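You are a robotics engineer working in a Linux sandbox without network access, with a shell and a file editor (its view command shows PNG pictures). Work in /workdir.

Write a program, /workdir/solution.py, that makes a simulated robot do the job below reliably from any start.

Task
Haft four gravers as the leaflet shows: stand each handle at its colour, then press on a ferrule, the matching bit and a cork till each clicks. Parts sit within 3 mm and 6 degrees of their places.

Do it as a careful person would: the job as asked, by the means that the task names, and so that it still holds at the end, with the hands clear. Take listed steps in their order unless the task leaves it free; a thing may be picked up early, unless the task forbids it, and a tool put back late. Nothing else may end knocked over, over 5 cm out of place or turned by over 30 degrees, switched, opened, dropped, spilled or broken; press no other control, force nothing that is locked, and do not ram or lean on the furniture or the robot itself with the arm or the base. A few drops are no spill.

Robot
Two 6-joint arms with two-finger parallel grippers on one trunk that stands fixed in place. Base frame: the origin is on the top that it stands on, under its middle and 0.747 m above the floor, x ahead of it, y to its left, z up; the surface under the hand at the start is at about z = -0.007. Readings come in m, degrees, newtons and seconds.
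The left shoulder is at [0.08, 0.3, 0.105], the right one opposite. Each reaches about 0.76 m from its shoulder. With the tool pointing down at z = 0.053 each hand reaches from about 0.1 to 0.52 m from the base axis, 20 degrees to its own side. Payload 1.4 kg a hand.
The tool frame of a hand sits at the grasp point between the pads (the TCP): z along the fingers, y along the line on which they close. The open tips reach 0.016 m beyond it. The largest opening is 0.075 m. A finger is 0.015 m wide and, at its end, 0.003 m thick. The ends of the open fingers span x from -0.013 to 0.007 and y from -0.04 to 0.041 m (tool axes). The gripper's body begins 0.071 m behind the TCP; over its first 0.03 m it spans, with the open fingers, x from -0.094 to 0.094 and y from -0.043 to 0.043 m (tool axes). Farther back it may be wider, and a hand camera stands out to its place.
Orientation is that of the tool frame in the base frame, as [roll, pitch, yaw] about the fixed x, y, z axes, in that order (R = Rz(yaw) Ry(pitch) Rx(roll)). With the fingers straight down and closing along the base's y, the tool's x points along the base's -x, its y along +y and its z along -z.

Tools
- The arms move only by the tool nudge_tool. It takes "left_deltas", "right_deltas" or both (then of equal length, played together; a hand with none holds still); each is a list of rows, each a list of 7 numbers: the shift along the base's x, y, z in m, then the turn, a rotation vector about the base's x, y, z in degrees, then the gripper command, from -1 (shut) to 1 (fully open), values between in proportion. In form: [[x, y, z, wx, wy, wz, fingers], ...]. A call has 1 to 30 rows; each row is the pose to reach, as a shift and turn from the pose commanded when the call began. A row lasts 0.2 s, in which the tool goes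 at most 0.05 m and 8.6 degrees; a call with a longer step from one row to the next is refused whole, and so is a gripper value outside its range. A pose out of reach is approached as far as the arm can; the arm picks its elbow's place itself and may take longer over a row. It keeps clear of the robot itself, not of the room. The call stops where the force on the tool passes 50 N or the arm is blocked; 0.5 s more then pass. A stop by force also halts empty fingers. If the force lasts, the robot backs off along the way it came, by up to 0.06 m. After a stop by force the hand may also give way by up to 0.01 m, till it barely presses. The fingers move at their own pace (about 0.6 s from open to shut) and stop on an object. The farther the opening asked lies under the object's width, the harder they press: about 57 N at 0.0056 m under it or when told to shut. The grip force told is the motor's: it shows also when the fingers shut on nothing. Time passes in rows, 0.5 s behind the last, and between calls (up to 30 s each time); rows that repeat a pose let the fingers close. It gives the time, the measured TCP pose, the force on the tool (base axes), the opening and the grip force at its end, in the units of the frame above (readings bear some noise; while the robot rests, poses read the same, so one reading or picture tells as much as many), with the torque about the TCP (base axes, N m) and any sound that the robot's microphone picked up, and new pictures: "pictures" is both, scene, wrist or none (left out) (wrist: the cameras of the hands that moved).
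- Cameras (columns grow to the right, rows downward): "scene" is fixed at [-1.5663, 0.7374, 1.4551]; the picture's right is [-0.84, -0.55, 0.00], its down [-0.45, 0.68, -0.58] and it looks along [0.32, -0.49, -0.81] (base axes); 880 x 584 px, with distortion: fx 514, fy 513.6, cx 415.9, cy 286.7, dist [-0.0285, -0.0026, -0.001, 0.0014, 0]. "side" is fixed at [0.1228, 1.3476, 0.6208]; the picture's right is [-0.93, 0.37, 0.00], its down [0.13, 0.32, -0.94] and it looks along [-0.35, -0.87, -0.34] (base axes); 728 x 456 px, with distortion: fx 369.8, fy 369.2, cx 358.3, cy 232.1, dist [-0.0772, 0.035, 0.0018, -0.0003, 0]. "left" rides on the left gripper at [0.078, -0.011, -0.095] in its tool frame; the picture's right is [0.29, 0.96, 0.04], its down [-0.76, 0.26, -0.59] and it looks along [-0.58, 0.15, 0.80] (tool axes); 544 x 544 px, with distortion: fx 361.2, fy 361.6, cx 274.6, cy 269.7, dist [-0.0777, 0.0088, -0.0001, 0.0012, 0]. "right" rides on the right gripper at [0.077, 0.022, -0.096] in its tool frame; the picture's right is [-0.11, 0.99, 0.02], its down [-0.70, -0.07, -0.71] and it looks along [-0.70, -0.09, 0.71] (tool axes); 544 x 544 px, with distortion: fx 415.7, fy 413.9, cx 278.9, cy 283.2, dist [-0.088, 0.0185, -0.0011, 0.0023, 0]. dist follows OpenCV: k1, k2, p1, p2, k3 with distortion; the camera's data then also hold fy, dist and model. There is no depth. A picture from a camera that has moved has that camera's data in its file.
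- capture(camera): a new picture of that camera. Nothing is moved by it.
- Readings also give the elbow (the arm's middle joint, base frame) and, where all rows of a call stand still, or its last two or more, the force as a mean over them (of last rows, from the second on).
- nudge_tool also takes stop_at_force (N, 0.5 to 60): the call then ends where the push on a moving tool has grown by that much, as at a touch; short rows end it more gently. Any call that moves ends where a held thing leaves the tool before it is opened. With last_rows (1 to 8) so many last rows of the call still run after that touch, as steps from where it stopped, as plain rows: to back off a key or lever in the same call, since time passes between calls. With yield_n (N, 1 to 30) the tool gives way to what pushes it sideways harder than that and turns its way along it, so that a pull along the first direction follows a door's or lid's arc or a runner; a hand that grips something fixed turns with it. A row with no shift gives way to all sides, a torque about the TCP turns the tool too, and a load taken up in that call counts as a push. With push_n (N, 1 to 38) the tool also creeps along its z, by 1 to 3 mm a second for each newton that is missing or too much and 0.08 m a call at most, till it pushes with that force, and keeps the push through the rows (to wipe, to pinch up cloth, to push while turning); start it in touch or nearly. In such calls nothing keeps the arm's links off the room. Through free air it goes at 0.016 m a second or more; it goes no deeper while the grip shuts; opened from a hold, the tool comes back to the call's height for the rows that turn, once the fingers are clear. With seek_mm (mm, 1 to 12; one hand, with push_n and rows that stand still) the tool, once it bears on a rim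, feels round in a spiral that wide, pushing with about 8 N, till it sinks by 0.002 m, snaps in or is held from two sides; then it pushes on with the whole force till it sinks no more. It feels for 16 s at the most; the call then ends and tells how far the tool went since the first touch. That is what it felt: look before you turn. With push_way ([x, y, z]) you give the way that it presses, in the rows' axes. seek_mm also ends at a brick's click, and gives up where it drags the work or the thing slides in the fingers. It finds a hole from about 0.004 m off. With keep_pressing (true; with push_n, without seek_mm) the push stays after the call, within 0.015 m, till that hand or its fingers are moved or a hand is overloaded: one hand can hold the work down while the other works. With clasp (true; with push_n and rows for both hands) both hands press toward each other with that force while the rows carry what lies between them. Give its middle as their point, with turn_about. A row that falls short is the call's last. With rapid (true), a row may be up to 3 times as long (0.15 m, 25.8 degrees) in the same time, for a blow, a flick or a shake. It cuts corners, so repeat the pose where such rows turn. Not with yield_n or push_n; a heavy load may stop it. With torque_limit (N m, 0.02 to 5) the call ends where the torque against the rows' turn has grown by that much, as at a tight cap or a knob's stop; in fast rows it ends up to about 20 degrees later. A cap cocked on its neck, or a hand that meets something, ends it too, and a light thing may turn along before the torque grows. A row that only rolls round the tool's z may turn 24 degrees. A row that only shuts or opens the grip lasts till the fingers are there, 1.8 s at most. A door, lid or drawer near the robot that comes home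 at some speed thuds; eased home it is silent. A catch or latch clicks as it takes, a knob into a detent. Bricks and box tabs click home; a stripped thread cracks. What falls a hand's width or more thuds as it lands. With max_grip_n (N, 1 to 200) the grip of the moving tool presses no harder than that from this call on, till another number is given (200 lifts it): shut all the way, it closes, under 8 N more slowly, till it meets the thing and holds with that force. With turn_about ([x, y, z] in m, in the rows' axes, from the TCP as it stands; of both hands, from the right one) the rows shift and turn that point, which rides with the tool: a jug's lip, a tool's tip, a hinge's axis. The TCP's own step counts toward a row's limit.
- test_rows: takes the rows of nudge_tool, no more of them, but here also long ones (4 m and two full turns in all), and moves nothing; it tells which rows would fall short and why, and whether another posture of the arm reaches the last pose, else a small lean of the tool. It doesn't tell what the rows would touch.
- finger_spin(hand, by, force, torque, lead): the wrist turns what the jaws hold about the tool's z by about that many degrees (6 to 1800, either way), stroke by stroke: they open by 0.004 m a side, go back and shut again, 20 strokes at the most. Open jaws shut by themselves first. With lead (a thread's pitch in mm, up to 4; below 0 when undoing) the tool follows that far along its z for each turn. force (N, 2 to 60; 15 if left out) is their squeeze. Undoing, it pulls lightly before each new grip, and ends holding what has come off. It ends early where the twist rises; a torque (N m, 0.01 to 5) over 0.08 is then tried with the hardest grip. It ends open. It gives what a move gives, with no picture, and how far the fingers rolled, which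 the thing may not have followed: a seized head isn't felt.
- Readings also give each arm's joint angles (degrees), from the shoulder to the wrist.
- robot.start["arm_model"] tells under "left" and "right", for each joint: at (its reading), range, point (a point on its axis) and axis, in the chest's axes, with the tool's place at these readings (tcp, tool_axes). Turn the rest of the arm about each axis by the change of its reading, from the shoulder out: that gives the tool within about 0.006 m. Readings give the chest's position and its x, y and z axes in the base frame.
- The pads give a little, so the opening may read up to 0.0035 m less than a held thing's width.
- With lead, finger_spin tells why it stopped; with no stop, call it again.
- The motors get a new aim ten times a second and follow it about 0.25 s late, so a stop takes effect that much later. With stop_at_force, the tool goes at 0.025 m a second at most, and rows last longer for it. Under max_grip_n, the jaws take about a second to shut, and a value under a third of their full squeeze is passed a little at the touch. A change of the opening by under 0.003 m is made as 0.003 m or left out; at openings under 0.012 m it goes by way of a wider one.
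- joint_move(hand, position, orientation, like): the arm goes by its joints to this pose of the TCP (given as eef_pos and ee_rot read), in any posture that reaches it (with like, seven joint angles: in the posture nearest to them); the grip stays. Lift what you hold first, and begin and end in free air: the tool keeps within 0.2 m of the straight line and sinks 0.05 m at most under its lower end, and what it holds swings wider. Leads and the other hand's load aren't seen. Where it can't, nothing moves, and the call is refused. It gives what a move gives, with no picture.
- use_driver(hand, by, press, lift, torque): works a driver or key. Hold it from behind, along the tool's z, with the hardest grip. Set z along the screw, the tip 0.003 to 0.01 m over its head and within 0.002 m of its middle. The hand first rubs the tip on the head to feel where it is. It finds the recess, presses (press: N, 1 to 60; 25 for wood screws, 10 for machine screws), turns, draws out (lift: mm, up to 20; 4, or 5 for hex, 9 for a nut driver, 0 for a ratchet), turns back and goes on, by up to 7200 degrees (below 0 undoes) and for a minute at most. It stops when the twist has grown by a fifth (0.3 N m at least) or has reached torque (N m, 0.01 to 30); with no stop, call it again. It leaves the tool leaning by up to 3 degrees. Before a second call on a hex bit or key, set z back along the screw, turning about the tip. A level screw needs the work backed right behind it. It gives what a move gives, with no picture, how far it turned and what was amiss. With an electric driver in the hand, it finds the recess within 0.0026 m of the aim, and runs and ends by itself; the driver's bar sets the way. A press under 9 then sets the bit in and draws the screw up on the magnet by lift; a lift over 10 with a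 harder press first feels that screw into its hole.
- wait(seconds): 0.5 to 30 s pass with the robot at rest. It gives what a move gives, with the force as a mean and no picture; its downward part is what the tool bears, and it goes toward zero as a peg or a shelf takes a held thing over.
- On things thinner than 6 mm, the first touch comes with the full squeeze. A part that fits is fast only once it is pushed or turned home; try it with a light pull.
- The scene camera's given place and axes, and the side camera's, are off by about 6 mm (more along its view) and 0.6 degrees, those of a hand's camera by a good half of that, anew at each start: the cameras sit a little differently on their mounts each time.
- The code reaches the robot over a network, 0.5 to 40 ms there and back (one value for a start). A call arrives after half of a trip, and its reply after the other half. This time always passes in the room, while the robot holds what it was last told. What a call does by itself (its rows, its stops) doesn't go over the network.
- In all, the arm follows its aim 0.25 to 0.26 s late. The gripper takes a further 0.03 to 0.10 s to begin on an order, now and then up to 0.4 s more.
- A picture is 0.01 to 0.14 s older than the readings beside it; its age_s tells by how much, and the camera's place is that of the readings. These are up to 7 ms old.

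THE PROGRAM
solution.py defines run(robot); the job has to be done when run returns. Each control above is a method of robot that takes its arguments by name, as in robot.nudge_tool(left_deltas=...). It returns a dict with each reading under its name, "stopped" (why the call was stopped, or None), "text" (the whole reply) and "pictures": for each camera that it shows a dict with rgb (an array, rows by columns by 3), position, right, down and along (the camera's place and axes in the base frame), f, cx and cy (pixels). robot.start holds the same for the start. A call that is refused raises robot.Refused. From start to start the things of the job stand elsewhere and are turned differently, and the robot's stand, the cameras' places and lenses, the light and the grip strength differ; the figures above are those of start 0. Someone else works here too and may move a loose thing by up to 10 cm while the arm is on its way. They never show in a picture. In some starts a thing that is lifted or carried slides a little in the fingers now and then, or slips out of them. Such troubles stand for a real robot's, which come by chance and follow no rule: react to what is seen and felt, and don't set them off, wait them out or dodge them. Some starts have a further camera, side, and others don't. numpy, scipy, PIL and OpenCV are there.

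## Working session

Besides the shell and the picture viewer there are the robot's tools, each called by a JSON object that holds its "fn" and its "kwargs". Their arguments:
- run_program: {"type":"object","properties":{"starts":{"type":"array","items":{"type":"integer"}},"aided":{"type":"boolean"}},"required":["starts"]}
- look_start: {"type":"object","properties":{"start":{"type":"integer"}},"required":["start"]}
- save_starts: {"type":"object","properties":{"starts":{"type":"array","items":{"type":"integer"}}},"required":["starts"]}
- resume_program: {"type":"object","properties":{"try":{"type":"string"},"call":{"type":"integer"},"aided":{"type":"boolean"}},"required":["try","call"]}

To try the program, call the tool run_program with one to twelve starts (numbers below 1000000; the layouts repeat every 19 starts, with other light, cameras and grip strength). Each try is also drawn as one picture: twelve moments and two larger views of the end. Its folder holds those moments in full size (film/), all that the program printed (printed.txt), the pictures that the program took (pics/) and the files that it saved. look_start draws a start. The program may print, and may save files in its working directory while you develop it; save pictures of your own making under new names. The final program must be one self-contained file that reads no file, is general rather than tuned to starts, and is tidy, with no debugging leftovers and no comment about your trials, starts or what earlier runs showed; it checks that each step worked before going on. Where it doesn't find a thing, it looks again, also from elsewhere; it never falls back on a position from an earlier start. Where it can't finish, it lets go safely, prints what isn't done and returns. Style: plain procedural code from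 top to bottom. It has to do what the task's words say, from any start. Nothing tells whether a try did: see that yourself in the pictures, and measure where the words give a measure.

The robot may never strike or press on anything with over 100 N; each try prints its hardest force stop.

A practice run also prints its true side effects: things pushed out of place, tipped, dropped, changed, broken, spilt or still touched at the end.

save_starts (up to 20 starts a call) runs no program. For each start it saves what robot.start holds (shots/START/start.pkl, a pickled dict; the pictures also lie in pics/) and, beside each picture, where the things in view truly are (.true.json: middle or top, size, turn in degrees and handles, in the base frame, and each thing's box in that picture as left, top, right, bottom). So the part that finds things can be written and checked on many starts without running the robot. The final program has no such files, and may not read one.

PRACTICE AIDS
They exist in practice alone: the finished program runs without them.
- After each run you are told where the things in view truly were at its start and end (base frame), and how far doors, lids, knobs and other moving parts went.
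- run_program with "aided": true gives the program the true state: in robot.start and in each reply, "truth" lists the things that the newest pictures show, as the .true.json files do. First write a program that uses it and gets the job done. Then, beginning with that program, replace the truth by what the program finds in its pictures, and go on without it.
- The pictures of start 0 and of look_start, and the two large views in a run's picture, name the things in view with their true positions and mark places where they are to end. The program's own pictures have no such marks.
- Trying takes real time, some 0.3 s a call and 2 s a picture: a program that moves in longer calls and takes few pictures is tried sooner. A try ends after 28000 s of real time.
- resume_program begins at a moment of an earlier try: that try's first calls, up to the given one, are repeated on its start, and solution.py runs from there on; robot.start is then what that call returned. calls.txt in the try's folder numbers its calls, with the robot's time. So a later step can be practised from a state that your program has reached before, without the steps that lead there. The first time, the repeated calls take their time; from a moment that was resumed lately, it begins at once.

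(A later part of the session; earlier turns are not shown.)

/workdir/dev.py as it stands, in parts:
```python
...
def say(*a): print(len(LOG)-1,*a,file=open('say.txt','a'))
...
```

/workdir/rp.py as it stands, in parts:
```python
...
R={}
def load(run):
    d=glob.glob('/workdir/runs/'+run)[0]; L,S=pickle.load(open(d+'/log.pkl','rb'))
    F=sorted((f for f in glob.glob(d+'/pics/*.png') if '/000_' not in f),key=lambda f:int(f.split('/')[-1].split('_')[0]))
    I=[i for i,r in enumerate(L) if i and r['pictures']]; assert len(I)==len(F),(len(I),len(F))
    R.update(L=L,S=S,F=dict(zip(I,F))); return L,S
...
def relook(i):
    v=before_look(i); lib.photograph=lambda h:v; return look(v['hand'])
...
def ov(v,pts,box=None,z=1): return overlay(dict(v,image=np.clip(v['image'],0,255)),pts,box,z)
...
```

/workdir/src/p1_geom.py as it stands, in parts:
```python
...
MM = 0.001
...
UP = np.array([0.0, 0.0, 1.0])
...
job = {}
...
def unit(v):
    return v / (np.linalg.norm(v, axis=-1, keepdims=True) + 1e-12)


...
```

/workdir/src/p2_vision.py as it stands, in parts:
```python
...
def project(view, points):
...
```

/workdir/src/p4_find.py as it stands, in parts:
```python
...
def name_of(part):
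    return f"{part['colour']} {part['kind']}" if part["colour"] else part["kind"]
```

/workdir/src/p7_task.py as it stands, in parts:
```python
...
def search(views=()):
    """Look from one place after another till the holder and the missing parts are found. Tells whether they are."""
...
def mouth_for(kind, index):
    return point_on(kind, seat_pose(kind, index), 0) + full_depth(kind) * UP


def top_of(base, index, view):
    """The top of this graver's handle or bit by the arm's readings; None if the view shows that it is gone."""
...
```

```bash
cd /workdir && cat > cj.py <<'E'
import re,glob,sys
for d in sorted(glob.glob('runs/01[2-9]_*')+glob.glob('runs/02*')):
    if d[5:8] in('013','014') or d[5:8]<sys.argv[3] or d.endswith(('016_start36','016_start41')): continue
    try: T=open(d+'/say.txt').read().split('\n')
    except: continue
    B=[];kind=''
    for l in T+[' PICK handle']:
        m=re.search(r' PICK (?:\w+ )?(handle|ferrule|bit|cork)',l)
        if m:
            if kind==sys.argv[1] and sum(' JAM ' in x for x in B)>=int(sys.argv[2]): print(d); print('\n'.join(x[:135] for x in B))
            kind=m[1]; B=[]
        if ' JAM ' in l or ' HOME ' in l or ' goal ' in l: B.append(l)
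E
python cj.py cork 1 012
```

```text
runs/012_start11
792  goal 3 cost 4.7 phi 71 z(105,71) y0.0
805  JAM tilt [-0.9  0.2] trim:(-1.6 -0.5 6.8|0) low:(0.6 1.9 0.1|1) 1:(0.3 4.0 0.0|3) 0:(-0.1 3.1 0.5|-0)
818  JAM tilt [-0.4  0. ] trim:(-0.3 -0.0 6.3|0) low:(1.1 2.6 -0.1|1) 1:(1.8 3.6 0.2|2) 0:(0.4 2.6 0.4|0)
824  JAM tilt [0.2 0.1] trim:(-1.5 -0.6 6.1|1) low:(-0.8 1.7 0.0|2) 1:(-0.7 2.8 0.1|3) 0:(-1.0 1.8 -1.1|-1)
831  JAM tilt [-0.  -0.1] trim:(-1.0 -0.4 3.8|0) low:(-0.2 0.9 0.1|2) 1:(0.4 2.6 -0.1|3) 0:(0.1 2.6 0.2|-0)
838  JAM tilt [-0.2  0.1] trim:(-1.4 -0.5 5.7|-1) low:(0.9 0.8 0.1|1) 1:(2.8 2.9 0.2|3) 0:(1.4 2.4 0.7|1)
847  HOME tilt [-0.1 -0.1] trim:(-1.5 -0.6 6.3|1) low:(-0.1 0.8 0.0|1) 1:(-0.6 -0.2 -5.9|1) 1:(-0.4 -1.2 -13.2|0) 2:(0.9 -0.7 -16.4|3) 
runs/012_start17
532  goal 0 cost 4.8 phi 72 z(-90,72) y-0.0
541  JAM tilt [-0.6  0. ] trim:(-1.4 0.2 5.0|-1) low:(1.4 -0.7 0.7|2) 1:(5.7 -2.4 0.9|4) 0:(-1.7 -1.7 2.0|0)
557  HOME tilt [-0.2 -0.2] trim:(-1.3 0.3 7.5|-0) low:(1.6 -0.2 -3.1|0) 1:(1.0 0.6 -10.4|0) 1:(1.0 0.5 -14.6|2) 2:(2.7 -0.1 -15.5|4) 3:
runs/012_start18
449  goal 0 cost 1.2 phi 9 z(-46,9) y-0.0
457  JAM tilt [-0.2  0.2] trim:(-1.1 0.9 6.9|-2) low:(-0.1 -0.1 -1.7|1) 1:(-0.1 0.2 -1.9|5) 0:(0.0 0.0 -1.6|2)
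469  HOME tilt [-0.1 -0.1] trim:(-0.8 0.5 6.1|-0) low:(0.7 -0.3 -3.5|0) 1:(0.3 0.2 -10.9|0) 1:(0.4 0.2 -16.8|0) 2:(1.5 -1.0 -17.8|4) 3:
runs/015_start21
481  goal 1 cost 3.4 phi -42 z(0,42) y-0.0
490  JAM tilt [0.6 0. ] trim:(-0.5 -0.9 5.3|-1) low:(0.9 0.4 0.0|2) 1:(2.4 3.0 0.4|3) 0:(2.9 0.7 0.1|1)
499  JAM tilt [-0.5  0. ] trim:(-0.4 -0.7 6.0|-0) low:(0.8 0.4 0.1|0) 1:(2.9 1.0 0.0|4) 0:(2.9 -0.9 0.5|0)
509  JAM tilt [-0.3 -0.3] trim:(-0.5 -0.7 5.4|-0) low:(0.6 0.9 -0.1|2) 1:(2.3 2.2 0.2|3) 0:(2.0 -0.1 0.2|1)
516  JAM tilt [-0.1 -0. ] trim:(-0.3 -1.4 7.6|0) low:(0.3 -0.6 0.2|1) 1:(2.2 0.6 0.0|3) 0:(1.2 -1.5 0.3|1)
524  JAM tilt [ 0.  -0.1] trim:(-0.3 -0.7 6.2|0) low:(0.4 0.4 -0.1|1) 1:(2.6 1.7 -0.1|4) 0:(2.9 -0.4 0.2|2)
531  JAM tilt [0.1 0.1] trim:(-0.0 -0.9 7.5|-1) low:(1.1 -0.4 -0.2|1) 1:(3.1 0.4 -0.2|3) 0:(3.0 -0.9 0.3|0)
532  goal 1 cost 4.8 phi -42 z(0,42) y0.0
541  JAM tilt [0.  0.2] trim:(-0.2 -0.6 4.6|-0) low:(0.8 0.4 -0.1|1) 1:(3.3 1.4 -0.1|3) 0:(3.0 -1.7 -0.4|-0)
552  JAM tilt [-0.3 -0. ] trim:(-0.1 -0.3 6.0|-0) low:(0.8 0.7 -0.1|1) 1:(2.5 2.5 -0.2|3) 0:(0.8 0.8 -1.3|0)
562  JAM tilt [ 0.  -0.2] trim:(-0.2 -0.7 6.7|0) low:(1.2 1.0 0.1|3) 1:(3.9 1.5 0.1|4) 0:(2.9 0.1 0.3|-1)
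571  JAM tilt [-0.   0.1] trim:(-0.2 -0.9 5.8|-0) low:(0.5 -0.6 -0.0|2) 1:(2.7 1.1 -0.2|4) 0:(2.6 -1.1 0.3|1)
580  JAM tilt [0.3 0.4] trim:(-0.1 -0.3 3.2|0) low:(1.9 -0.5 0.2|0) 1:(3.7 0.5 0.2|2) 0:(3.0 -1.3 0.5|1)
594  HOME tilt [0.1 0.2] trim:(-0.4 -0.8 5.0|-1) low:(1.9 -0.4 -0.0|2) 1:(1.7 -2.4 -6.5|1) 1:(0.6 -3.0 -15.3|2) 2:(1.7 -1.0 -16.9|3) 3*
runs/015_start24
462  goal 3 cost 4.8 phi 72 z(-14,72) y0.0
477  JAM tilt [0.1 0.2] trim:(-0.4 -1.2 4.4|0) low:(0.2 -0.7 0.2|2) 1:(1.6 -0.8 -0.4|2) 0:(1.9 -1.6 0.2|0)
485  JAM tilt [0.  0.3] trim:(-0.5 -1.0 5.3|0) low:(1.8 0.0 -0.0|1) 1:(2.4 -0.0 -0.9|2) 0:(2.2 -0.7 -0.1|-0)
495  JAM tilt [0.1 0.4] trim:(-0.1 -0.4 2.6|-1) low:(0.4 0.0 -0.5|2) 1:(2.2 1.2 -0.9|3) 0:(2.3 -0.1 -0.4|0)
501  JAM tilt [0.3 0.1] trim:(-0.5 -0.9 5.9|-0) low:(0.9 0.1 -0.5|2) 1:(2.2 -0.5 -1.1|3) 0:(1.7 -0.2 -1.2|1)
510  JAM tilt [0.3 0.4] trim:(-0.3 -0.3 3.7|0) low:(0.7 0.6 -0.7|1) 1:(1.9 -0.4 -1.2|4) 0:(1.6 -1.1 -0.6|-2)
511  goal 2 cost 4.7 phi 69 z(-14,69) y0.0
523  HOME tilt [0. 0.] trim:(-0.4 -1.1 7.4|-0) low:(0.1 -0.3 -3.0|0) 1:(-0.5 -1.0 -8.1|0) 1:(-1.1 -2.7 -14.2|0) 2:(-0.3 -1.0 -16.4|2) 3
runs/015_start27
455  goal 3 cost 2.9 phi -42 z(90,42) y0.0
466  JAM tilt [ 0.  -0.5] trim:(-1.0 0.0 4.4|0) low:(0.3 1.5 -0.2|2) 1:(1.2 2.2 -0.1|3) 0:(-0.7 2.1 1.0|-0)
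480  JAM tilt [-0.1 -0.4] trim:(-1.2 -0.5 4.4|-0) low:(0.1 0.3 0.1|2) 1:(2.0 1.5 -0.0|3) 0:(0.0 1.5 1.1|1)
489  JAM tilt [ 0.2 -0.4] trim:(-0.9 -0.2 3.1|-1) low:(0.6 1.6 0.4|0) 1:(1.2 3.4 0.1|3) 0:(0.4 1.7 0.5|-1)
500  JAM tilt [ 0.1 -0.2] trim:(-1.3 -0.0 6.3|1) low:(-0.4 2.1 -0.1|1) 1:(0.5 3.6 -0.5|4) 0:(-0.4 3.8 0.2|-0)
507  JAM tilt [ 0.1 -0.3] trim:(-0.8 -0.4 3.8|-1) low:(1.2 0.9 0.2|0) 1:(0.9 2.1 0.1|3) 0:(-1.3 2.1 0.7|-0)
516  JAM tilt [-0.5 -0. ] trim:(-1.3 -0.6 8.6|1) low:(0.3 1.5 -0.1|2) 1:(2.1 3.7 -0.2|3) 0:(-0.4 3.6 0.3|1)
517  goal 2 cost 3.0 phi -39 z(-16,39) y0.0
532  JAM tilt [-0.3  0.3] trim:(-0.5 -0.9 3.8|0) low:(0.3 -0.3 -0.6|0) 1:(2.0 0.4 -0.6|3) 0:(2.0 -1.1 -0.1|0)
539  JAM tilt [-0.5  0.3] trim:(-0.2 -0.7 5.2|-1) low:(0.7 -0.2 -0.1|0) 1:(2.5 0.2 -0.1|3) 0:(2.0 -2.0 -0.5|0)
544  JAM tilt [-0.1  0. ] trim:(-0.5 -0.5 5.2|0) low:(0.8 -0.1 0.0|2) 1:(2.5 1.3 -0.2|4) 0:(2.2 -2.1 1.0|-0)
557  JAM tilt [-0.4  0.3] trim:(-0.3 -0.3 6.4|0) low:(0.7 0.8 -0.4|1) 1:(3.2 0.9 -0.3|3) 0:(1.6 -1.2 0.3|0)
563  JAM tilt [-0.2  0.1] trim:(-0.4 -0.4 4.3|-0) low:(0.5 0.8 0.1|1) 1:(2.0 1.4 0.1|3) 0:(1.9 -0.6 0.8|0)
571  JAM tilt [-0.6  0.3] trim:(-0.5 -1.1 4.6|-0) low:(0.5 -0.6 0.1|2) 1:(2.0 -0.0 0.0|4) 0:(1.6 -3.8 0.5|1)
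572  goal 1 cost 3.0 phi -37 z(-15,37) y0.0
580  JAM tilt [0.3 0.1] trim:(-0.2 -0.9 7.5|0) low:(0.6 -0.1 0.1|0) 1:(2.2 0.1 -0.3|3) 0:(1.3 -2.2 0.1|-0)
588  JAM tilt [-0.2  0.1] trim:(-0.4 -0.8 5.7|-1) low:(0.8 -0.4 -0.1|0) 1:(2.9 -0.2 -0.3|4) 0:(2.4 -2.4 0.3|0)
597  JAM tilt [ 0.  -0.1] trim:(-0.3 -0.9 5.6|-0) low:(0.5 -0.6 0.4|2) 1:(1.6 -1.3 -0.2|4) 0:(1.8 -1.2 0.4|-0)
604  JAM tilt [-0.2  0.1] trim:(-0.3 -0.8 4.5|-0) low:(0.3 -0.2 0.0|1) 1:(1.7 0.5 -0.0|3) 0:(1.8 -1.1 0.5|0)
616  JAM tilt [-0.3  0.2] trim:(-0.6 -0.6 4.8|-0) low:(0.9 -0.3 0.6|1) 1:(2.3 0.4 0.7|4) 0:(2.9 -1.6 1.2|0)
623  JAM tilt [-0.3  0.1] trim:(-0.6 -1.1 6.9|0) low:(0.2 0.3 0.1|2) 1:(2.1 0.6 -0.0|3) 0:(2.4 -2.5 0.6|0)
624  goal None cost 6.3 phi -36 z(-45,36) y0.0
runs/015_start51
581  goal 3 cost 5.3 phi 71 z(-16,71) y0.0
589  JAM tilt [0.  0.1] trim:(0.0 1.0 8.0|1) low:(0.5 0.1 1.7|1) 1:(1.2 -3.3 1.8|2) 0:(2.1 -1.7 2.3|0)
602  JAM tilt [ 0.  -0.2] trim:(0.2 0.6 4.7|1) low:(0.4 0.4 1.1|1) 1:(1.3 -2.9 1.4|4) 0:(1.3 -2.6 2.0|1)
610  JAM tilt [ 0.2 -0.4] trim:(-0.3 0.2 2.7|-1) low:(-0.1 -0.2 1.2|0) 1:(0.4 -3.0 1.3|2) 0:(0.5 -2.4 1.6|0)
623  JAM tilt [-0.  0.] trim:(0.1 0.1 6.4|-0) low:(0.4 0.1 1.6|2) 1:(0.6 -1.1 1.5|2) 0:(1.1 -1.3 2.1|1)
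638  JAM tilt [ 0.2 -0. ] trim:(-0.0 -0.5 7.7|-0) low:(0.5 -1.0 1.8|1) 1:(1.1 -3.0 1.8|4) 0:(1.8 -1.9 2.2|1)
647  JAM tilt [0.1 0.2] trim:(-0.1 0.3 2.6|0) low:(0.2 0.1 1.0|0) 1:(0.9 -2.5 1.1|3) 0:(1.0 -1.7 1.6|0)
648  goal 3 cost 6.6 phi 71 z(-46,71) y-0.0
659  JAM tilt [0.1 0.2] trim:(-0.4 0.4 3.0|0) low:(0.3 -0.7 0.9|1) 1:(0.6 -1.8 0.9|2) 0:(0.5 -2.3 1.8|-0)
672  JAM tilt [-0.2  0.2] trim:(-0.2 0.8 3.6|-1) low:(0.1 -0.3 1.3|1) 1:(0.6 -1.4 1.0|3) 0:(0.5 -1.6 1.8|1)
685  JAM tilt [-0.  -0.2] trim:(0.0 0.2 5.5|1) low:(0.4 -0.7 1.1|0) 1:(1.1 -2.0 0.9|2) 0:(0.9 -2.1 1.8|-0)
695  JAM tilt [-0.2  0.3] trim:(-0.3 0.7 8.0|0) low:(0.6 -1.2 1.0|1) 1:(1.1 -2.5 0.9|3) 0:(0.8 -1.9 1.3|-0)
702  JAM tilt [-0.2 -0. ] trim:(0.1 0.5 4.9|-1) low:(0.5 -0.2 1.5|1) 1:(1.1 -1.9 1.1|2) 0:(1.0 -1.4 1.5|-0)
715  JAM tilt [ 0.  -0.1] trim:(-0.4 1.2 3.8|0) low:(0.1 0.5 1.1|2) 1:(0.4 -1.0 1.0|2) 0:(0.2 -1.4 1.6|0)
716  goal 3 cost 6.9 phi 71 z(-16,71) y-0.0
726  JAM tilt [ 0.2 -0.6] trim:(-0.2 1.2 7.9|-0) low:(0.4 0.2 1.3|-0) 1:(0.8 -1.9 1.4|2) 0:(1.4 -2.0 2.1|0)
736  JAM tilt [0. 0.] trim:(0.0 0.1 3.1|0) low:(0.3 -0.8 1.0|2) 1:(1.0 -3.8 1.1|2) 0:(1.0 -3.6 1.6|0)
744  JAM tilt [-0.1  0.1] trim:(-0.3 0.5 5.7|0) low:(-0.1 -0.0 0.9|1) 1:(0.6 -3.3 1.2|3) 0:(0.9 -2.3 1.6|-1)
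756  JAM tilt [-0.2  0.1] trim:(0.1 0.9 4.2|-1) low:(0.2 0.1 1.5|2) 1:(1.0 -3.8 1.6|3) 0:(1.1 -0.6 1.6|0)
767  JAM tilt [-0.  -0.1] trim:(-0.5 0.9 6.2|-1) low:(0.2 0.7 1.2|1) 1:(0.5 -0.3 1.3|1) 0:(0.8 -0.9 2.0|1)
777  JAM tilt [0.2 0.1] trim:(-0.3 1.1 6.9|-0) low:(0.3 0.7 0.9|1) 1:(0.4 -0.7 1.1|2) 0:(0.8 -0.6 1.6|0)
778  goal None cost 10.0 phi 71 z(-133,19) y-0.0
runs/016_start26
518  goal 0 cost 3.8 phi -56 z(15,56) y-0.0
535  JAM tilt [ 0.5 -0.2] trim:(0.9 1.2 6.3|-1) low:(3.6 1.3 -0.6|2) 1:(5.2 0.5 -0.6|4) 0:(5.4 1.5 -0.4|0)
556  HOME tilt [ 0.4 -0.6] trim:(0.4 2.2 5.6|-0) low:(1.6 1.4 -3.5|0) 1:(0.6 2.5 -11.1|0) 1:(1.6 1.8 -13.3|1) 2:(2.6 2.1 -14.8|2) 3:(3.
runs/016_start42
505  goal 1 cost 1.1 phi 21 z(-45,21) y-0.0
512  JAM tilt [ 0.5 -0.1] trim:(-0.7 0.6 4.8|0) low:(0.0 0.1 -0.2|1) 1:(2.3 -1.9 -0.7|4) 0:(1.4 -1.4 -0.5|1)
520  JAM tilt [-0.2  0.1] trim:(-1.0 0.6 5.8|1) low:(0.1 -0.4 -0.2|2) 1:(1.5 -1.8 -0.5|3) 0:(0.9 -1.2 -0.7|0)
529  JAM tilt [-0.1  0.2] trim:(-1.5 0.8 7.3|0) low:(-0.1 -0.2 -0.3|2) 1:(0.5 -0.8 -1.2|1) 0:(0.1 -0.4 -2.1|-1)
535  JAM tilt [-0.1  0. ] trim:(-0.7 1.0 6.1|0) low:(0.4 0.4 -0.5|2) 1:(1.7 -0.7 -0.6|3) 0:(0.8 -0.3 -1.2|1)
542  JAM tilt [-0.2 -0.1] trim:(-1.2 0.6 5.6|0) low:(-0.6 0.4 -0.3|2) 1:(-0.3 -0.0 -0.6|3) 0:(-0.4 -0.1 -0.4|2)
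559  HOME tilt [0.  0.3] trim:(-0.9 0.7 6.1|-0) low:(0.6 -0.5 -2.4|0) 1:(-0.7 0.8 -8.4|-0) 1:(-2.0 2.0 -14.5|0) 2:(1.1 -0.3 -17.2|3) 3:
```

```bash
cd /workdir && cat > /tmp/a.py <<'E'
from rp import *
ims=[]
for run in ('016_start26','016_start28','016_start30','016_start31','016_start33','016_start36','016_start41','016_start42','016_start43'):
    L,S=load(run); T=open('runs/'+run+'/say.txt').read().split('\n'); kind=''
    for l in T:
        if ' PICK ' in l: kind=l
        if ' goal ' in l and 'cork' in kind and 'None' not in l and int(l.split('phi')[1].split()[0])>40 and len(ims)<18:
            i=sorted(k for k in R['F'] if k>int(l.split()[0]))[0]
            v=relook(i); idx=int(l.split()[2]); u=project(v,(mouth_for('cork',idx)-6*MM*UP)[None])[0]; w=70
            im=dict(v,image=255*(np.clip(v['image'],0,255)/255)**.8)
            ims.append(ov(im,np.zeros((1,3)),(int(u[0]-w/2),int(u[1]-w/2),w),3))
while len(ims)%6: ims.append(ims[0]*0)
cv2.imwrite('v/m.png',np.vstack([np.hstack(ims[k:k+6]) for k in range(0,len(ims),6)])[:,:,::-1])
E
python - < /tmp/a.py
```

```text
Traceback (most recent call last):
  File "<stdin>", line 8, in <module>
IndexError: list index out of range
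```

View /workdir/v/m.png

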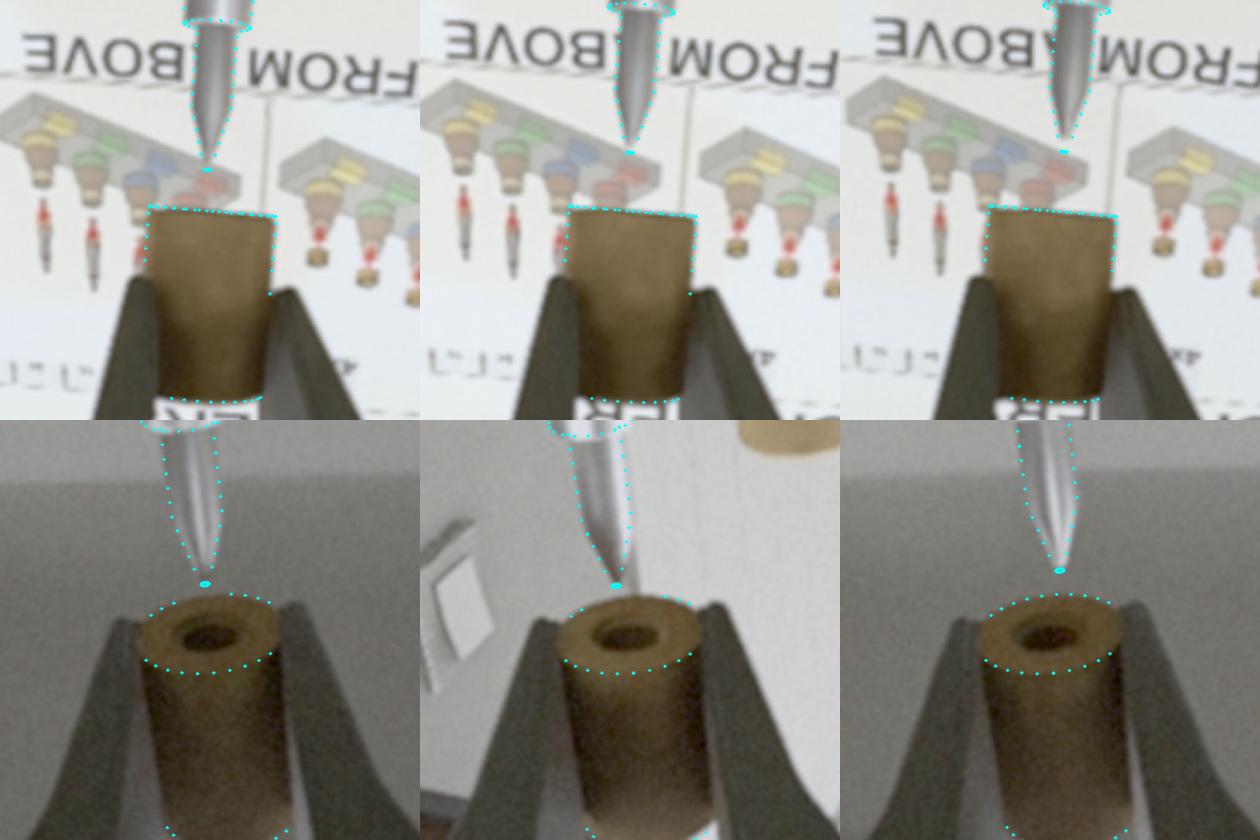

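```bash
cd /workdir && sed -i "s/ and len(ims)<18:/ and len(ims)<18 and int(l.split()[0])<max(R['F']):/" /tmp/a.py && sed -i "s#v/m.png#v/tips.png#" /tmp/a.py && python - < /tmp/a.py
```

```text
(no output)
```

View /workdir/v/tips.png

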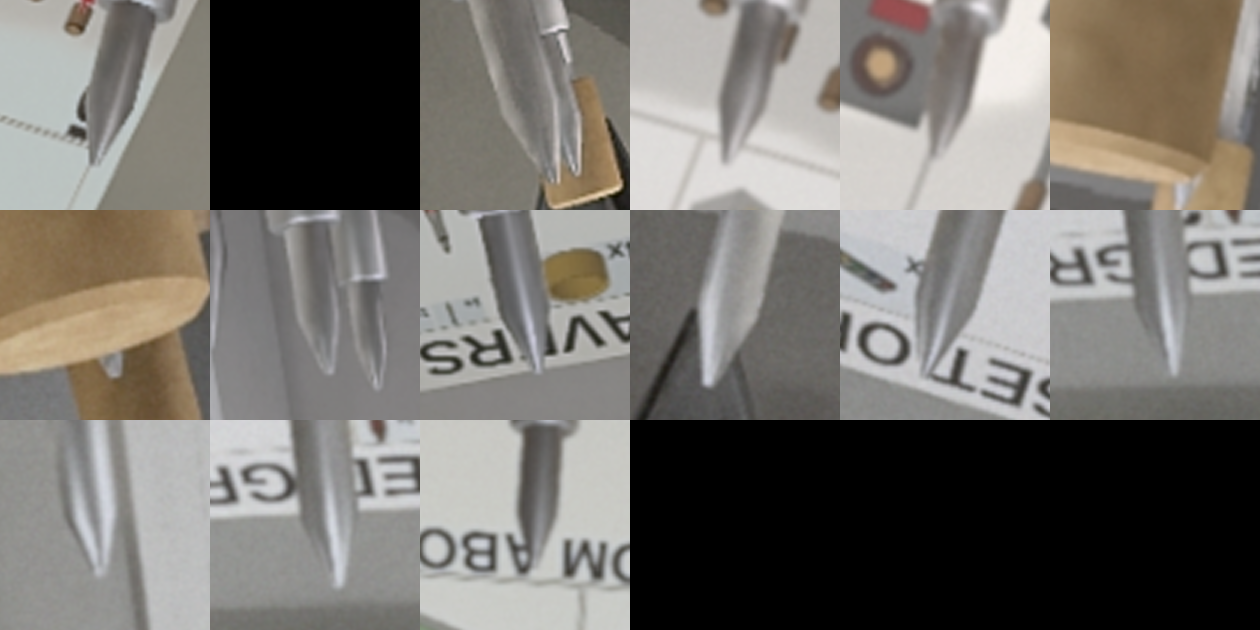

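```bash
cd /workdir && cat > solution.py <<'E'
def run(robot):
    for cam in ("left", "right"):
        r = robot.capture(camera=cam)
        for t in r["truth"]:
            s = str(t)
            if ("cork" in s or " bit" in s):
                print(cam, {k: v for k, v in t.items() if k != "box"})
E
sed -n 764,769p runs/016_start41/calls.txt | cut -c1-160; python - <<'E'
from rp import *
np.set_printoptions(precision=1,suppress=True,linewidth=200)
for run,j in (('016_start41',780),('016_start36',532),('015_start21',490),('015_start27',466),('015_start51',589),('016_start42',512),('015_start24',477)):
    L,S=load(run); i=max(k for k in R['F'] if k<j); v=relook(i); h=v['hand']; p=job[h]['held']
    idx=int(np.argmin([np.linalg.norm(mouth_for('cork',k)-p['pose'][:3,3]) for k in range(4)])); b=job['stacks'][idx][2]; top_of(b,idx,v)
    print(run,i,h,v['located'],'cork',p['pose'][:3,3]*1000,name_of(b),b['pose'][:3,3]*1000,'diff',(p['pose']-b['pose'])[:3,3]*1000,'ray',10*unit(p['pose'][:3,3]-v['camera'][:3,3]),job['mm'])
E
```

```text
764 1421.8 s nudge_tool
765 1423.0 s nudge_tool
766 1423.7 s nudge_tool
767 1424.7 s nudge_tool
768 1426.6 s nudge_tool
769 1428.0 s nudge_tool
016_start41 766 left False cork [ 264.  -159.6  177.3] yellow bit [ 263.9 -158.7  112.8] diff [ 0.1 -0.9 64.5] ray [ 9.9 -0.8  0.8] 0.0009833063451337148
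016_start36 524 right False cork [339.5 -63.4 169.8] yellow bit [339.2 -63.4 106.3] diff [ 0.2  0.1 63.5] ray [ 8.3 -0.4  5.6] 0.0009944602375294733
015_start21 486 right True cork [299.9  45.4 168.3] blue bit [300.2  45.  107.6] diff [-0.3  0.4 60.7] ray [ 1.1  1.5 -9.8] 0.0009607031907680297
015_start27 460 right True cork [336.6 -93.2 170.3] yellow bit [336.7 -93.3 110.2] diff [-0.1  0.1 60.1] ray [-1.2  0.9 -9.9] 0.000960561526111307
015_start51 585 left False cork [ 279.8 -187.1  175.4] yellow bit [ 280.1 -187.2  112.3] diff [-0.3  0.1 63.1] ray [ 9.1 -1.6  3.8] 0.0009623113377029778
016_start42 509 left True cork [308.7  81.2 169.8] blue bit [309.3  80.7 108.8] diff [-0.6  0.6 61.1] ray [ 6.6 -5.2 -5.5] 0.0009699797755824283
015_start24 469 right False cork [307.9 -71.2 167.8] yellow bit [307.4 -69.9 104.6] diff [ 0.5 -1.3 63.2] ray [ 9.1 -3.5  2.3] 0.0009760193762041503
```

{"fn": "resume_program", "kwargs": {"try": "016_start41", "call": 766, "aided": true}}

```text
start 41: the program ran to its end; ended at 1424 s after 2 calls; force stops 0; side effects: hg cork2 is still touched; picture: runs/017_start41/film.png
truly, at the start (base frame, m): red banded handle middle [0.273, 0.117, 0.04], turned -87.0 degrees; blue banded handle middle [0.168, 0.111, 0.04], turned -87.0 degrees; green banded handle middle [0.355, 0.079, 0.04], turned 19.0 degrees; yellow banded handle middle [0.22, 0.114, 0.04], turned -87.0 degrees; red banded bit middle [0.242, -0.266, 0.055], turned -32.0 degrees; cork guard middle [0.334, 0.009, 0.018], turned -87.0 degrees; blue banded bit middle [0.347, -0.26, 0.055], turned -87.0 degrees; cork guard middle [0.272, 0.068, 0.015], turned 79.0 degrees; green banded bit middle [0.295, -0.263, 0.055], turned -35.0 degrees; yellow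 banded bit middle [0.167, -0.268, 0.053], turned 159.0 degrees; cork guard middle [0.364, -0.066, 0.015], turned -179.0 degrees; graver parts board middle [0.257, -0.074, 0.011], turned -87.0 degrees; iron hafting holder middle [0.257, -0.074, 0.019], turned -87.0 degrees; graver leaflet middle [0.532, -0.045, 0.128], turned -90.0 degrees; red bell box middle [0.363, 0.353, -0.225], turned -87.0 degrees; purple incense box middle [0.451, 0.308, -0.245], turned -87.0 degrees
truly, at the end (base frame, m): red banded handle middle [0.258, 0.005, 0.048], turned -101.0 degrees; blue banded handle middle [0.261, -0.047, 0.048], turned -71.0 degrees; green banded handle middle [0.263, -0.099, 0.048], turned 4.0 degrees; yellow banded handle middle [0.266, -0.152, 0.048], turned -101.0 degrees; red banded bit middle [0.258, 0.005, 0.11], turned 30.0 degrees; cork guard middle [0.258, 0.005, 0.15], turned -71.0 degrees; brass ferrule middle [0.261, -0.047, 0.075], turned -115.0 degrees; blue banded bit middle [0.261, -0.047, 0.11], turned 109.0 degrees; cork guard middle [0.263, -0.099, 0.15], turned 21.0 degrees; brass ferrule middle [0.263, -0.099, 0.075], turned -87.0 degrees; green banded bit middle [0.263, -0.099, 0.11], turned 9.0 degrees; cork guard middle [0.26, -0.153, 0.176], turned -172.0 degrees; brass ferrule middle [0.266, -0.152, 0.075], turned -57.0 degrees; yellow banded bit middle [0.266, -0.152, 0.11], turned 118.0 degrees; cork guard middle [0.261, -0.047, 0.15], turned 159.0 degrees; iron hafting holder middle [0.257, -0.074, 0.019], turned -87.0 degrees
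left {'name': 'red banded bit', 'centre': [0.258, 0.005, 0.11], 'size': [0.011, 0.011, 0.091], 'yaw': 30.0, 'tilt': 0, 'foot_top_z': [0.064, 0.155]}
left {'name': 'cork guard', 'centre': [0.258, 0.005, 0.15], 'size': [0.016, 0.016, 0.023], 'yaw': -71.0, 'tilt': 0, 'foot_top_z': [0.138, 0.161]}
left {'name': 'blue banded bit', 'centre': [0.261, -0.047, 0.11], 'size': [0.011, 0.011, 0.091], 'yaw': 109.0, 'tilt': 0, 'foot_top_z': [0.064, 0.156]}
left {'name': 'cork guard', 'centre': [0.263, -0.099, 0.15], 'size': [0.016, 0.016, 0.023], 'yaw': 21.0, 'tilt': 0, 'foot_top_z': [0.138, 0.161]}
left {'name': 'green banded bit', 'centre': [0.263, -0.099, 0.11], 'size': [0.011, 0.011, 0.091], 'yaw': 9.0, 'tilt': 0, 'foot_top_z': [0.064, 0.155]}
left {'name': 'cork guard', 'centre': [0.26, -0.153, 0.176], 'size': [0.016, 0.016, 0.023], 'yaw': -172.0, 'tilt': 2, 'foot_top_z': [0.164, 0.188]}
left {'name': 'yellow banded bit', 'centre': [0.266, -0.152, 0.11], 'size': [0.011, 0.011, 0.091], 'yaw': 118.0, 'tilt': 0, 'foot_top_z': [0.064, 0.155]}
left {'name': 'cork guard', 'centre': [0.261, -0.047, 0.15], 'size': [0.016, 0.016, 0.023], 'yaw': 159.0, 'tilt': 0, 'foot_top_z': [0.139, 0.161]}
right {'name': 'red banded bit', 'centre': [0.258, 0.005, 0.11], 'size': [0.011, 0.011, 0.091], 'yaw': 30.0, 'tilt': 0, 'foot_top_z': [0.064, 0.155]}
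right {'name': 'cork guard', 'centre': [0.258, 0.005, 0.15], 'size': [0.016, 0.016, 0.023], 'yaw': -71.0, 'tilt': 0, 'foot_top_z': [0.138, 0.161]}
right {'name': 'blue banded bit', 'centre': [0.261, -0.047, 0.11], 'size': [0.011, 0.011, 0.091], 'yaw': 109.0, 'tilt': 0, 'foot_top_z': [0.064, 0.156]}
right {'name': 'cork guard', 'centre': [0.263, -0.099, 0.15], 'size': [0.016, 0.016, 0.023], 'yaw': 21.0, 'tilt': 0, 'foot_top_z': [0.138, 0.161]}
right {'name': 'green banded bit', 'centre': [0.263, -0.099, 0.11], 'size': [0.011, 0.011, 0.091], 'yaw': 9.0, 'tilt': 0, 'foot_top_z': [0.064, 0.155]}
right {'name': 'cork guard', 'centre': [0.26, -0.153, 0.176], 'size': [0.016, 0.016, 0.023], 'yaw': -172.0, 'tilt': 2, 'foot_top_z': [0.164, 0.188]}
right {'name': 'yellow banded bit', 'centre': [0.266, -0.152, 0.11], 'size': [0.011, 0.011, 0.091], 'yaw': 118.0, 'tilt': 0, 'foot_top_z': [0.064, 0.155]}
right {'name': 'cork guard', 'centre': [0.261, -0.047, 0.15], 'size': [0.016, 0.016, 0.023], 'yaw': 159.0, 'tilt': 0, 'foot_top_z': [0.139, 0.161]}
```

```bash
cd /workdir && cat > solution.py <<'E'
def run(robot):
    seen = set()
    for cam in ("left", "right"):
        for t in robot.capture(camera=cam)["truth"]:
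            if "cork" in t["name"] and t["centre"][2] > 0.158:
                seen.add(str((t["centre"], t["size"], t["tilt"])))
    print(seen)
E
```

```text
(no output)
```

{"fn": "resume_program", "kwargs": {"try": "016_start36", "call": 524, "aided": true}}

```text
start 36: the program ran to its end; ended at 925 s after 2 calls; force stops 0; side effects: hg cork3 is still touched; picture: runs/018_start36/film.png
truly, at the start (base frame, m): red banded handle middle [0.331, 0.159, 0.036], turned 126.0 degrees; blue banded handle middle [0.208, 0.126, 0.036], turned -21.0 degrees; green banded handle middle [0.358, 0.212, 0.036], turned -80.0 degrees; yellow banded handle middle [0.254, 0.194, 0.036], turned -80.0 degrees; red banded bit middle [0.427, -0.165, 0.051], turned 69.0 degrees; cork guard middle [0.278, 0.15, 0.01], turned 149.0 degrees; brass ferrule middle [0.234, 0.022, 0.008], turned -80.0 degrees; blue banded bit middle [0.271, -0.193, 0.051], turned 120.0 degrees; cork guard middle [0.359, 0.275, -0.001], turned 141.0 degrees; green banded bit middle [0.364, -0.196, 0.048], turned -4.0 degrees; cork guard middle [0.454, -0.002, -0.001], turned -78.0 degrees; yellow banded bit middle [0.323, -0.184, 0.051], turned 153.0 degrees; cork guard middle [0.466, -0.114, -0.001], turned 17.0 degrees; graver leaflet middle [0.616, -0.075, 0.123], turned -80.0 degrees; iron hafting holder middle [0.315, 0.01, 0.015], turned -80.0 degrees; graver parts board middle [0.315, 0.01, 0.007], turned -80.0 degrees
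truly, at the end (base frame, m): red banded handle middle [0.305, 0.089, 0.043], turned 113.0 degrees; blue banded handle middle [0.314, 0.036, 0.043], turned -50.0 degrees; green banded handle middle [0.324, -0.015, 0.043], turned -111.0 degrees; yellow banded handle middle [0.334, -0.067, 0.043], turned -95.0 degrees; red banded bit middle [0.305, 0.089, 0.106], turned 39.0 degrees; cork guard middle [0.314, 0.037, 0.146], turned -177.0 degrees; brass ferrule middle [0.314, 0.036, 0.071], turned -64.0 degrees; blue banded bit middle [0.314, 0.036, 0.106], turned 91.0 degrees; cork guard middle [0.324, -0.015, 0.146], turned 2.0 degrees; green banded bit middle [0.324, -0.015, 0.106], turned -35.0 degrees; cork guard middle [0.305, 0.089, 0.146], turned -166.0 degrees; yellow banded bit middle [0.334, -0.067, 0.106], turned -134.0 degrees; cork guard middle [0.331, -0.067, 0.167], turned -113.0 degrees; iron hafting holder middle [0.315, 0.01, 0.015], turned -80.0 degrees; graver parts board middle [0.315, 0.01, 0.007], turned -80.0 degrees; graver leaflet middle [0.616, -0.075, 0.123], turned -80.0 degrees
{'([0.331, -0.067, 0.167], [0.016, 0.016, 0.023], 1)'}
```

{"fn": "resume_program", "kwargs": {"try": "015_start27", "call": 460, "aided": true}}

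```text
start 27: the program ran to its end; ended at 761 s after 2 calls; force stops 0; side effects: hg cork0 is still touched; picture: runs/019_start27/film.png
truly, at the start (base frame, m): red banded handle middle [0.356, 0.17, 0.042], turned -90.0 degrees; blue banded handle middle [0.2, 0.143, 0.031], turned -67.0 degrees; green banded handle middle [0.407, 0.17, 0.042], turned -90.0 degrees; yellow banded handle middle [0.305, 0.17, 0.042], turned -90.0 degrees; brass ferrule middle [0.257, 0.091, 0.015], turned 6.0 degrees; red banded bit middle [0.408, -0.201, 0.057], turned 35.0 degrees; cork guard middle [0.415, 0.132, 0.018], turned 98.0 degrees; brass ferrule middle [0.257, 0.01, 0.015], turned -90.0 degrees; blue banded bit middle [0.255, -0.201, 0.057], turned -137.0 degrees; cork guard middle [0.391, 0.1, 0.018], turned 178.0 degrees; brass ferrule middle [0.257, -0.041, 0.015], turned -90.0 degrees; green banded bit middle [0.357, -0.201, 0.057], turned -160.0 degrees; cork guard middle [0.458, -0.044, 0.006], turned 84.0 degrees; brass ferrule middle [0.257, -0.092, 0.015], turned -90.0 degrees; yellow banded bit middle [0.306, -0.201, 0.057], turned 169.0 degrees; cork guard middle [0.471, -0.208, 0.006], turned 139.0 degrees
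truly, at the end (base frame, m): red banded handle middle [0.336, 0.061, 0.049], turned -119.0 degrees; blue banded handle middle [0.336, 0.01, 0.049], turned -97.0 degrees; green banded handle middle [0.336, -0.041, 0.049], turned -119.0 degrees; yellow banded handle middle [0.336, -0.092, 0.049], turned -120.0 degrees; brass ferrule middle [0.336, 0.01, 0.076], turned -69.0 degrees; red banded bit middle [0.336, 0.061, 0.11], turned 64.0 degrees; cork guard middle [0.336, -0.093, 0.17], turned -74.0 degrees; blue banded bit middle [0.336, 0.01, 0.11], turned -123.0 degrees; cork guard middle [0.391, 0.102, 0.017], turned 89.0 degrees; brass ferrule middle [0.336, -0.041, 0.076], turned -119.0 degrees; green banded bit middle [0.336, -0.041, 0.11], turned -129.0 degrees; cork guard middle [0.458, -0.044, 0.006], turned 84.0 degrees; brass ferrule middle [0.336, -0.092, 0.076], turned -135.0 degrees; cork guard middle [0.471, -0.208, 0.006], turned 139.0 degrees; iron hafting holder middle [0.331, -0.016, 0.022], turned -90.0 degrees; graver parts board middle [0.331, -0.016, 0.014], turned -90.0 degrees
{'([0.336, -0.093, 0.17], [0.016, 0.016, 0.022], 7)'}
```

{"fn": "resume_program", "kwargs": {"try": "015_start51", "call": 585, "aided": true}}

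```text
start 51: the program ran to its end; ended at 1078 s after 2 calls; force stops 0; side effects: hg cork1 is still touched; picture: runs/020_start51/film.png
truly, at the start (base frame, m): red banded handle middle [0.337, 0.072, 0.043], turned -97.0 degrees; blue banded handle middle [0.284, 0.047, 0.043], turned -53.0 degrees; green banded handle middle [0.388, 0.066, 0.043], turned -97.0 degrees; yellow banded handle middle [0.232, 0.063, 0.043], turned 111.0 degrees; red banded bit middle [0.187, -0.284, 0.058], turned 99.0 degrees; cork guard middle [0.324, 0.031, 0.018], turned 156.0 degrees; brass ferrule middle [0.217, -0.074, 0.016], turned -97.0 degrees; blue banded bit middle [0.34, -0.303, 0.058], turned -97.0 degrees; cork guard middle [0.365, 0.035, 0.018], turned 169.0 degrees; brass ferrule middle [0.21, -0.125, 0.016], turned -97.0 degrees; green banded bit middle [0.289, -0.297, 0.058], turned 77.0 degrees; cork guard middle [0.39, -0.238, 0.012], turned -29.0 degrees; yellow banded bit middle [0.238, -0.29, 0.058], turned 52.0 degrees; cork guard middle [0.429, -0.222, 0.008], turned -155.0 degrees; graver leaflet middle [0.56, -0.144, 0.132], turned -97.0 degrees; graver parts board middle [0.288, -0.109, 0.015], turned -97.0 degrees
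truly, at the end (base frame, m): red banded handle middle [0.302, -0.033, 0.051], turned -142.0 degrees; blue banded handle middle [0.296, -0.084, 0.051], turned -68.0 degrees; green banded handle middle [0.289, -0.134, 0.051], turned -127.0 degrees; yellow banded handle middle [0.283, -0.185, 0.051], turned 96.0 degrees; red banded bit middle [0.302, -0.033, 0.111], turned 175.0 degrees; cork guard middle [0.296, -0.084, 0.151], turned 165.0 degrees; brass ferrule middle [0.289, -0.134, 0.078], turned 157.0 degrees; blue banded bit middle [0.296, -0.084, 0.111], turned -53.0 degrees; cork guard middle [0.278, -0.184, 0.173], turned -179.0 degrees; brass ferrule middle [0.283, -0.185, 0.078], turned -143.0 degrees; green banded bit middle [0.289, -0.134, 0.111], turned 106.0 degrees; yellow banded bit middle [0.283, -0.185, 0.111], turned 97.0 degrees; cork guard middle [0.289, -0.135, 0.151], turned 160.0 degrees; iron hafting holder middle [0.288, -0.109, 0.023], turned -97.0 degrees; graver parts board middle [0.288, -0.109, 0.015], turned -97.0 degrees; graver leaflet middle [0.56, -0.144, 0.132], turned -97.0 degrees
{'([0.278, -0.184, 0.173], [0.016, 0.016, 0.022], 1)'}
```

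{"fn": "resume_program", "kwargs": {"try": "016_start42", "call": 509, "aided": true}}

```text
start 42: the program ran to its end; ended at 897 s after 2 calls; force stops 0; side effects: hg cork1 is still touched; picture: runs/021_start42/film.png
truly, at the start (base frame, m): red banded handle middle [0.242, 0.2, 0.038], turned 156.0 degrees; blue banded handle middle [0.348, 0.2, 0.038], turned -101.0 degrees; green banded handle middle [0.429, 0.35, 0.007], turned -33.0 degrees; yellow banded handle middle [0.299, 0.249, 0.038], turned -101.0 degrees; red banded bit middle [0.278, -0.147, 0.052], turned 1.0 degrees; cork guard middle [0.382, 0.121, 0.016], turned -101.0 degrees; blue banded bit middle [0.328, -0.139, 0.053], turned -101.0 degrees; cork guard middle [0.371, 0.07, 0.016], turned -101.0 degrees; green banded bit middle [0.176, -0.109, 0.053], turned -156.0 degrees; yellow banded bit middle [0.226, -0.119, 0.053], turned -89.0 degrees; cork guard middle [0.395, -0.118, 0.002], turned 171.0 degrees; graver leaflet middle [0.542, -0.095, 0.126], turned -101.0 degrees; iron hafting holder middle [0.288, 0.06, 0.017], turned -101.0 degrees; graver parts board middle [0.288, 0.06, 0.009], turned -101.0 degrees; label feeder middle [0.376, 0.42, -0.227], turned -101.0 degrees; red bell box middle [0.497, 0.447, -0.227], turned -101.0 degrees
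truly, at the end (base frame, m): red banded handle middle [0.309, 0.135, 0.045], turned 155.0 degrees; blue banded handle middle [0.299, 0.084, 0.045], turned -130.0 degrees; green banded handle middle [0.289, 0.034, 0.045], turned -92.0 degrees; yellow banded handle middle [0.278, -0.017, 0.045], turned -147.0 degrees; brass ferrule middle [0.299, 0.084, 0.072], turned -57.0 degrees; red banded bit middle [0.309, 0.135, 0.106], turned 30.0 degrees; cork guard middle [0.308, 0.135, 0.146], turned -56.0 degrees; brass ferrule middle [0.309, 0.135, 0.072], turned -72.0 degrees; blue banded bit middle [0.299, 0.084, 0.106], turned -41.0 degrees; cork guard middle [0.297, 0.086, 0.168], turned -71.0 degrees; brass ferrule middle [0.278, -0.017, 0.072], turned -72.0 degrees; green banded bit middle [0.289, 0.034, 0.106], turned -95.0 degrees; cork guard middle [0.309, -0.22, 0.002], turned 30.0 degrees; brass ferrule middle [0.289, 0.034, 0.072], turned -70.0 degrees; yellow banded bit middle [0.278, -0.017, 0.106], turned -44.0 degrees; cork guard middle [0.395, -0.118, 0.002], turned 171.0 degrees
{'([0.297, 0.086, 0.168], [0.016, 0.016, 0.023], 4)'}
```

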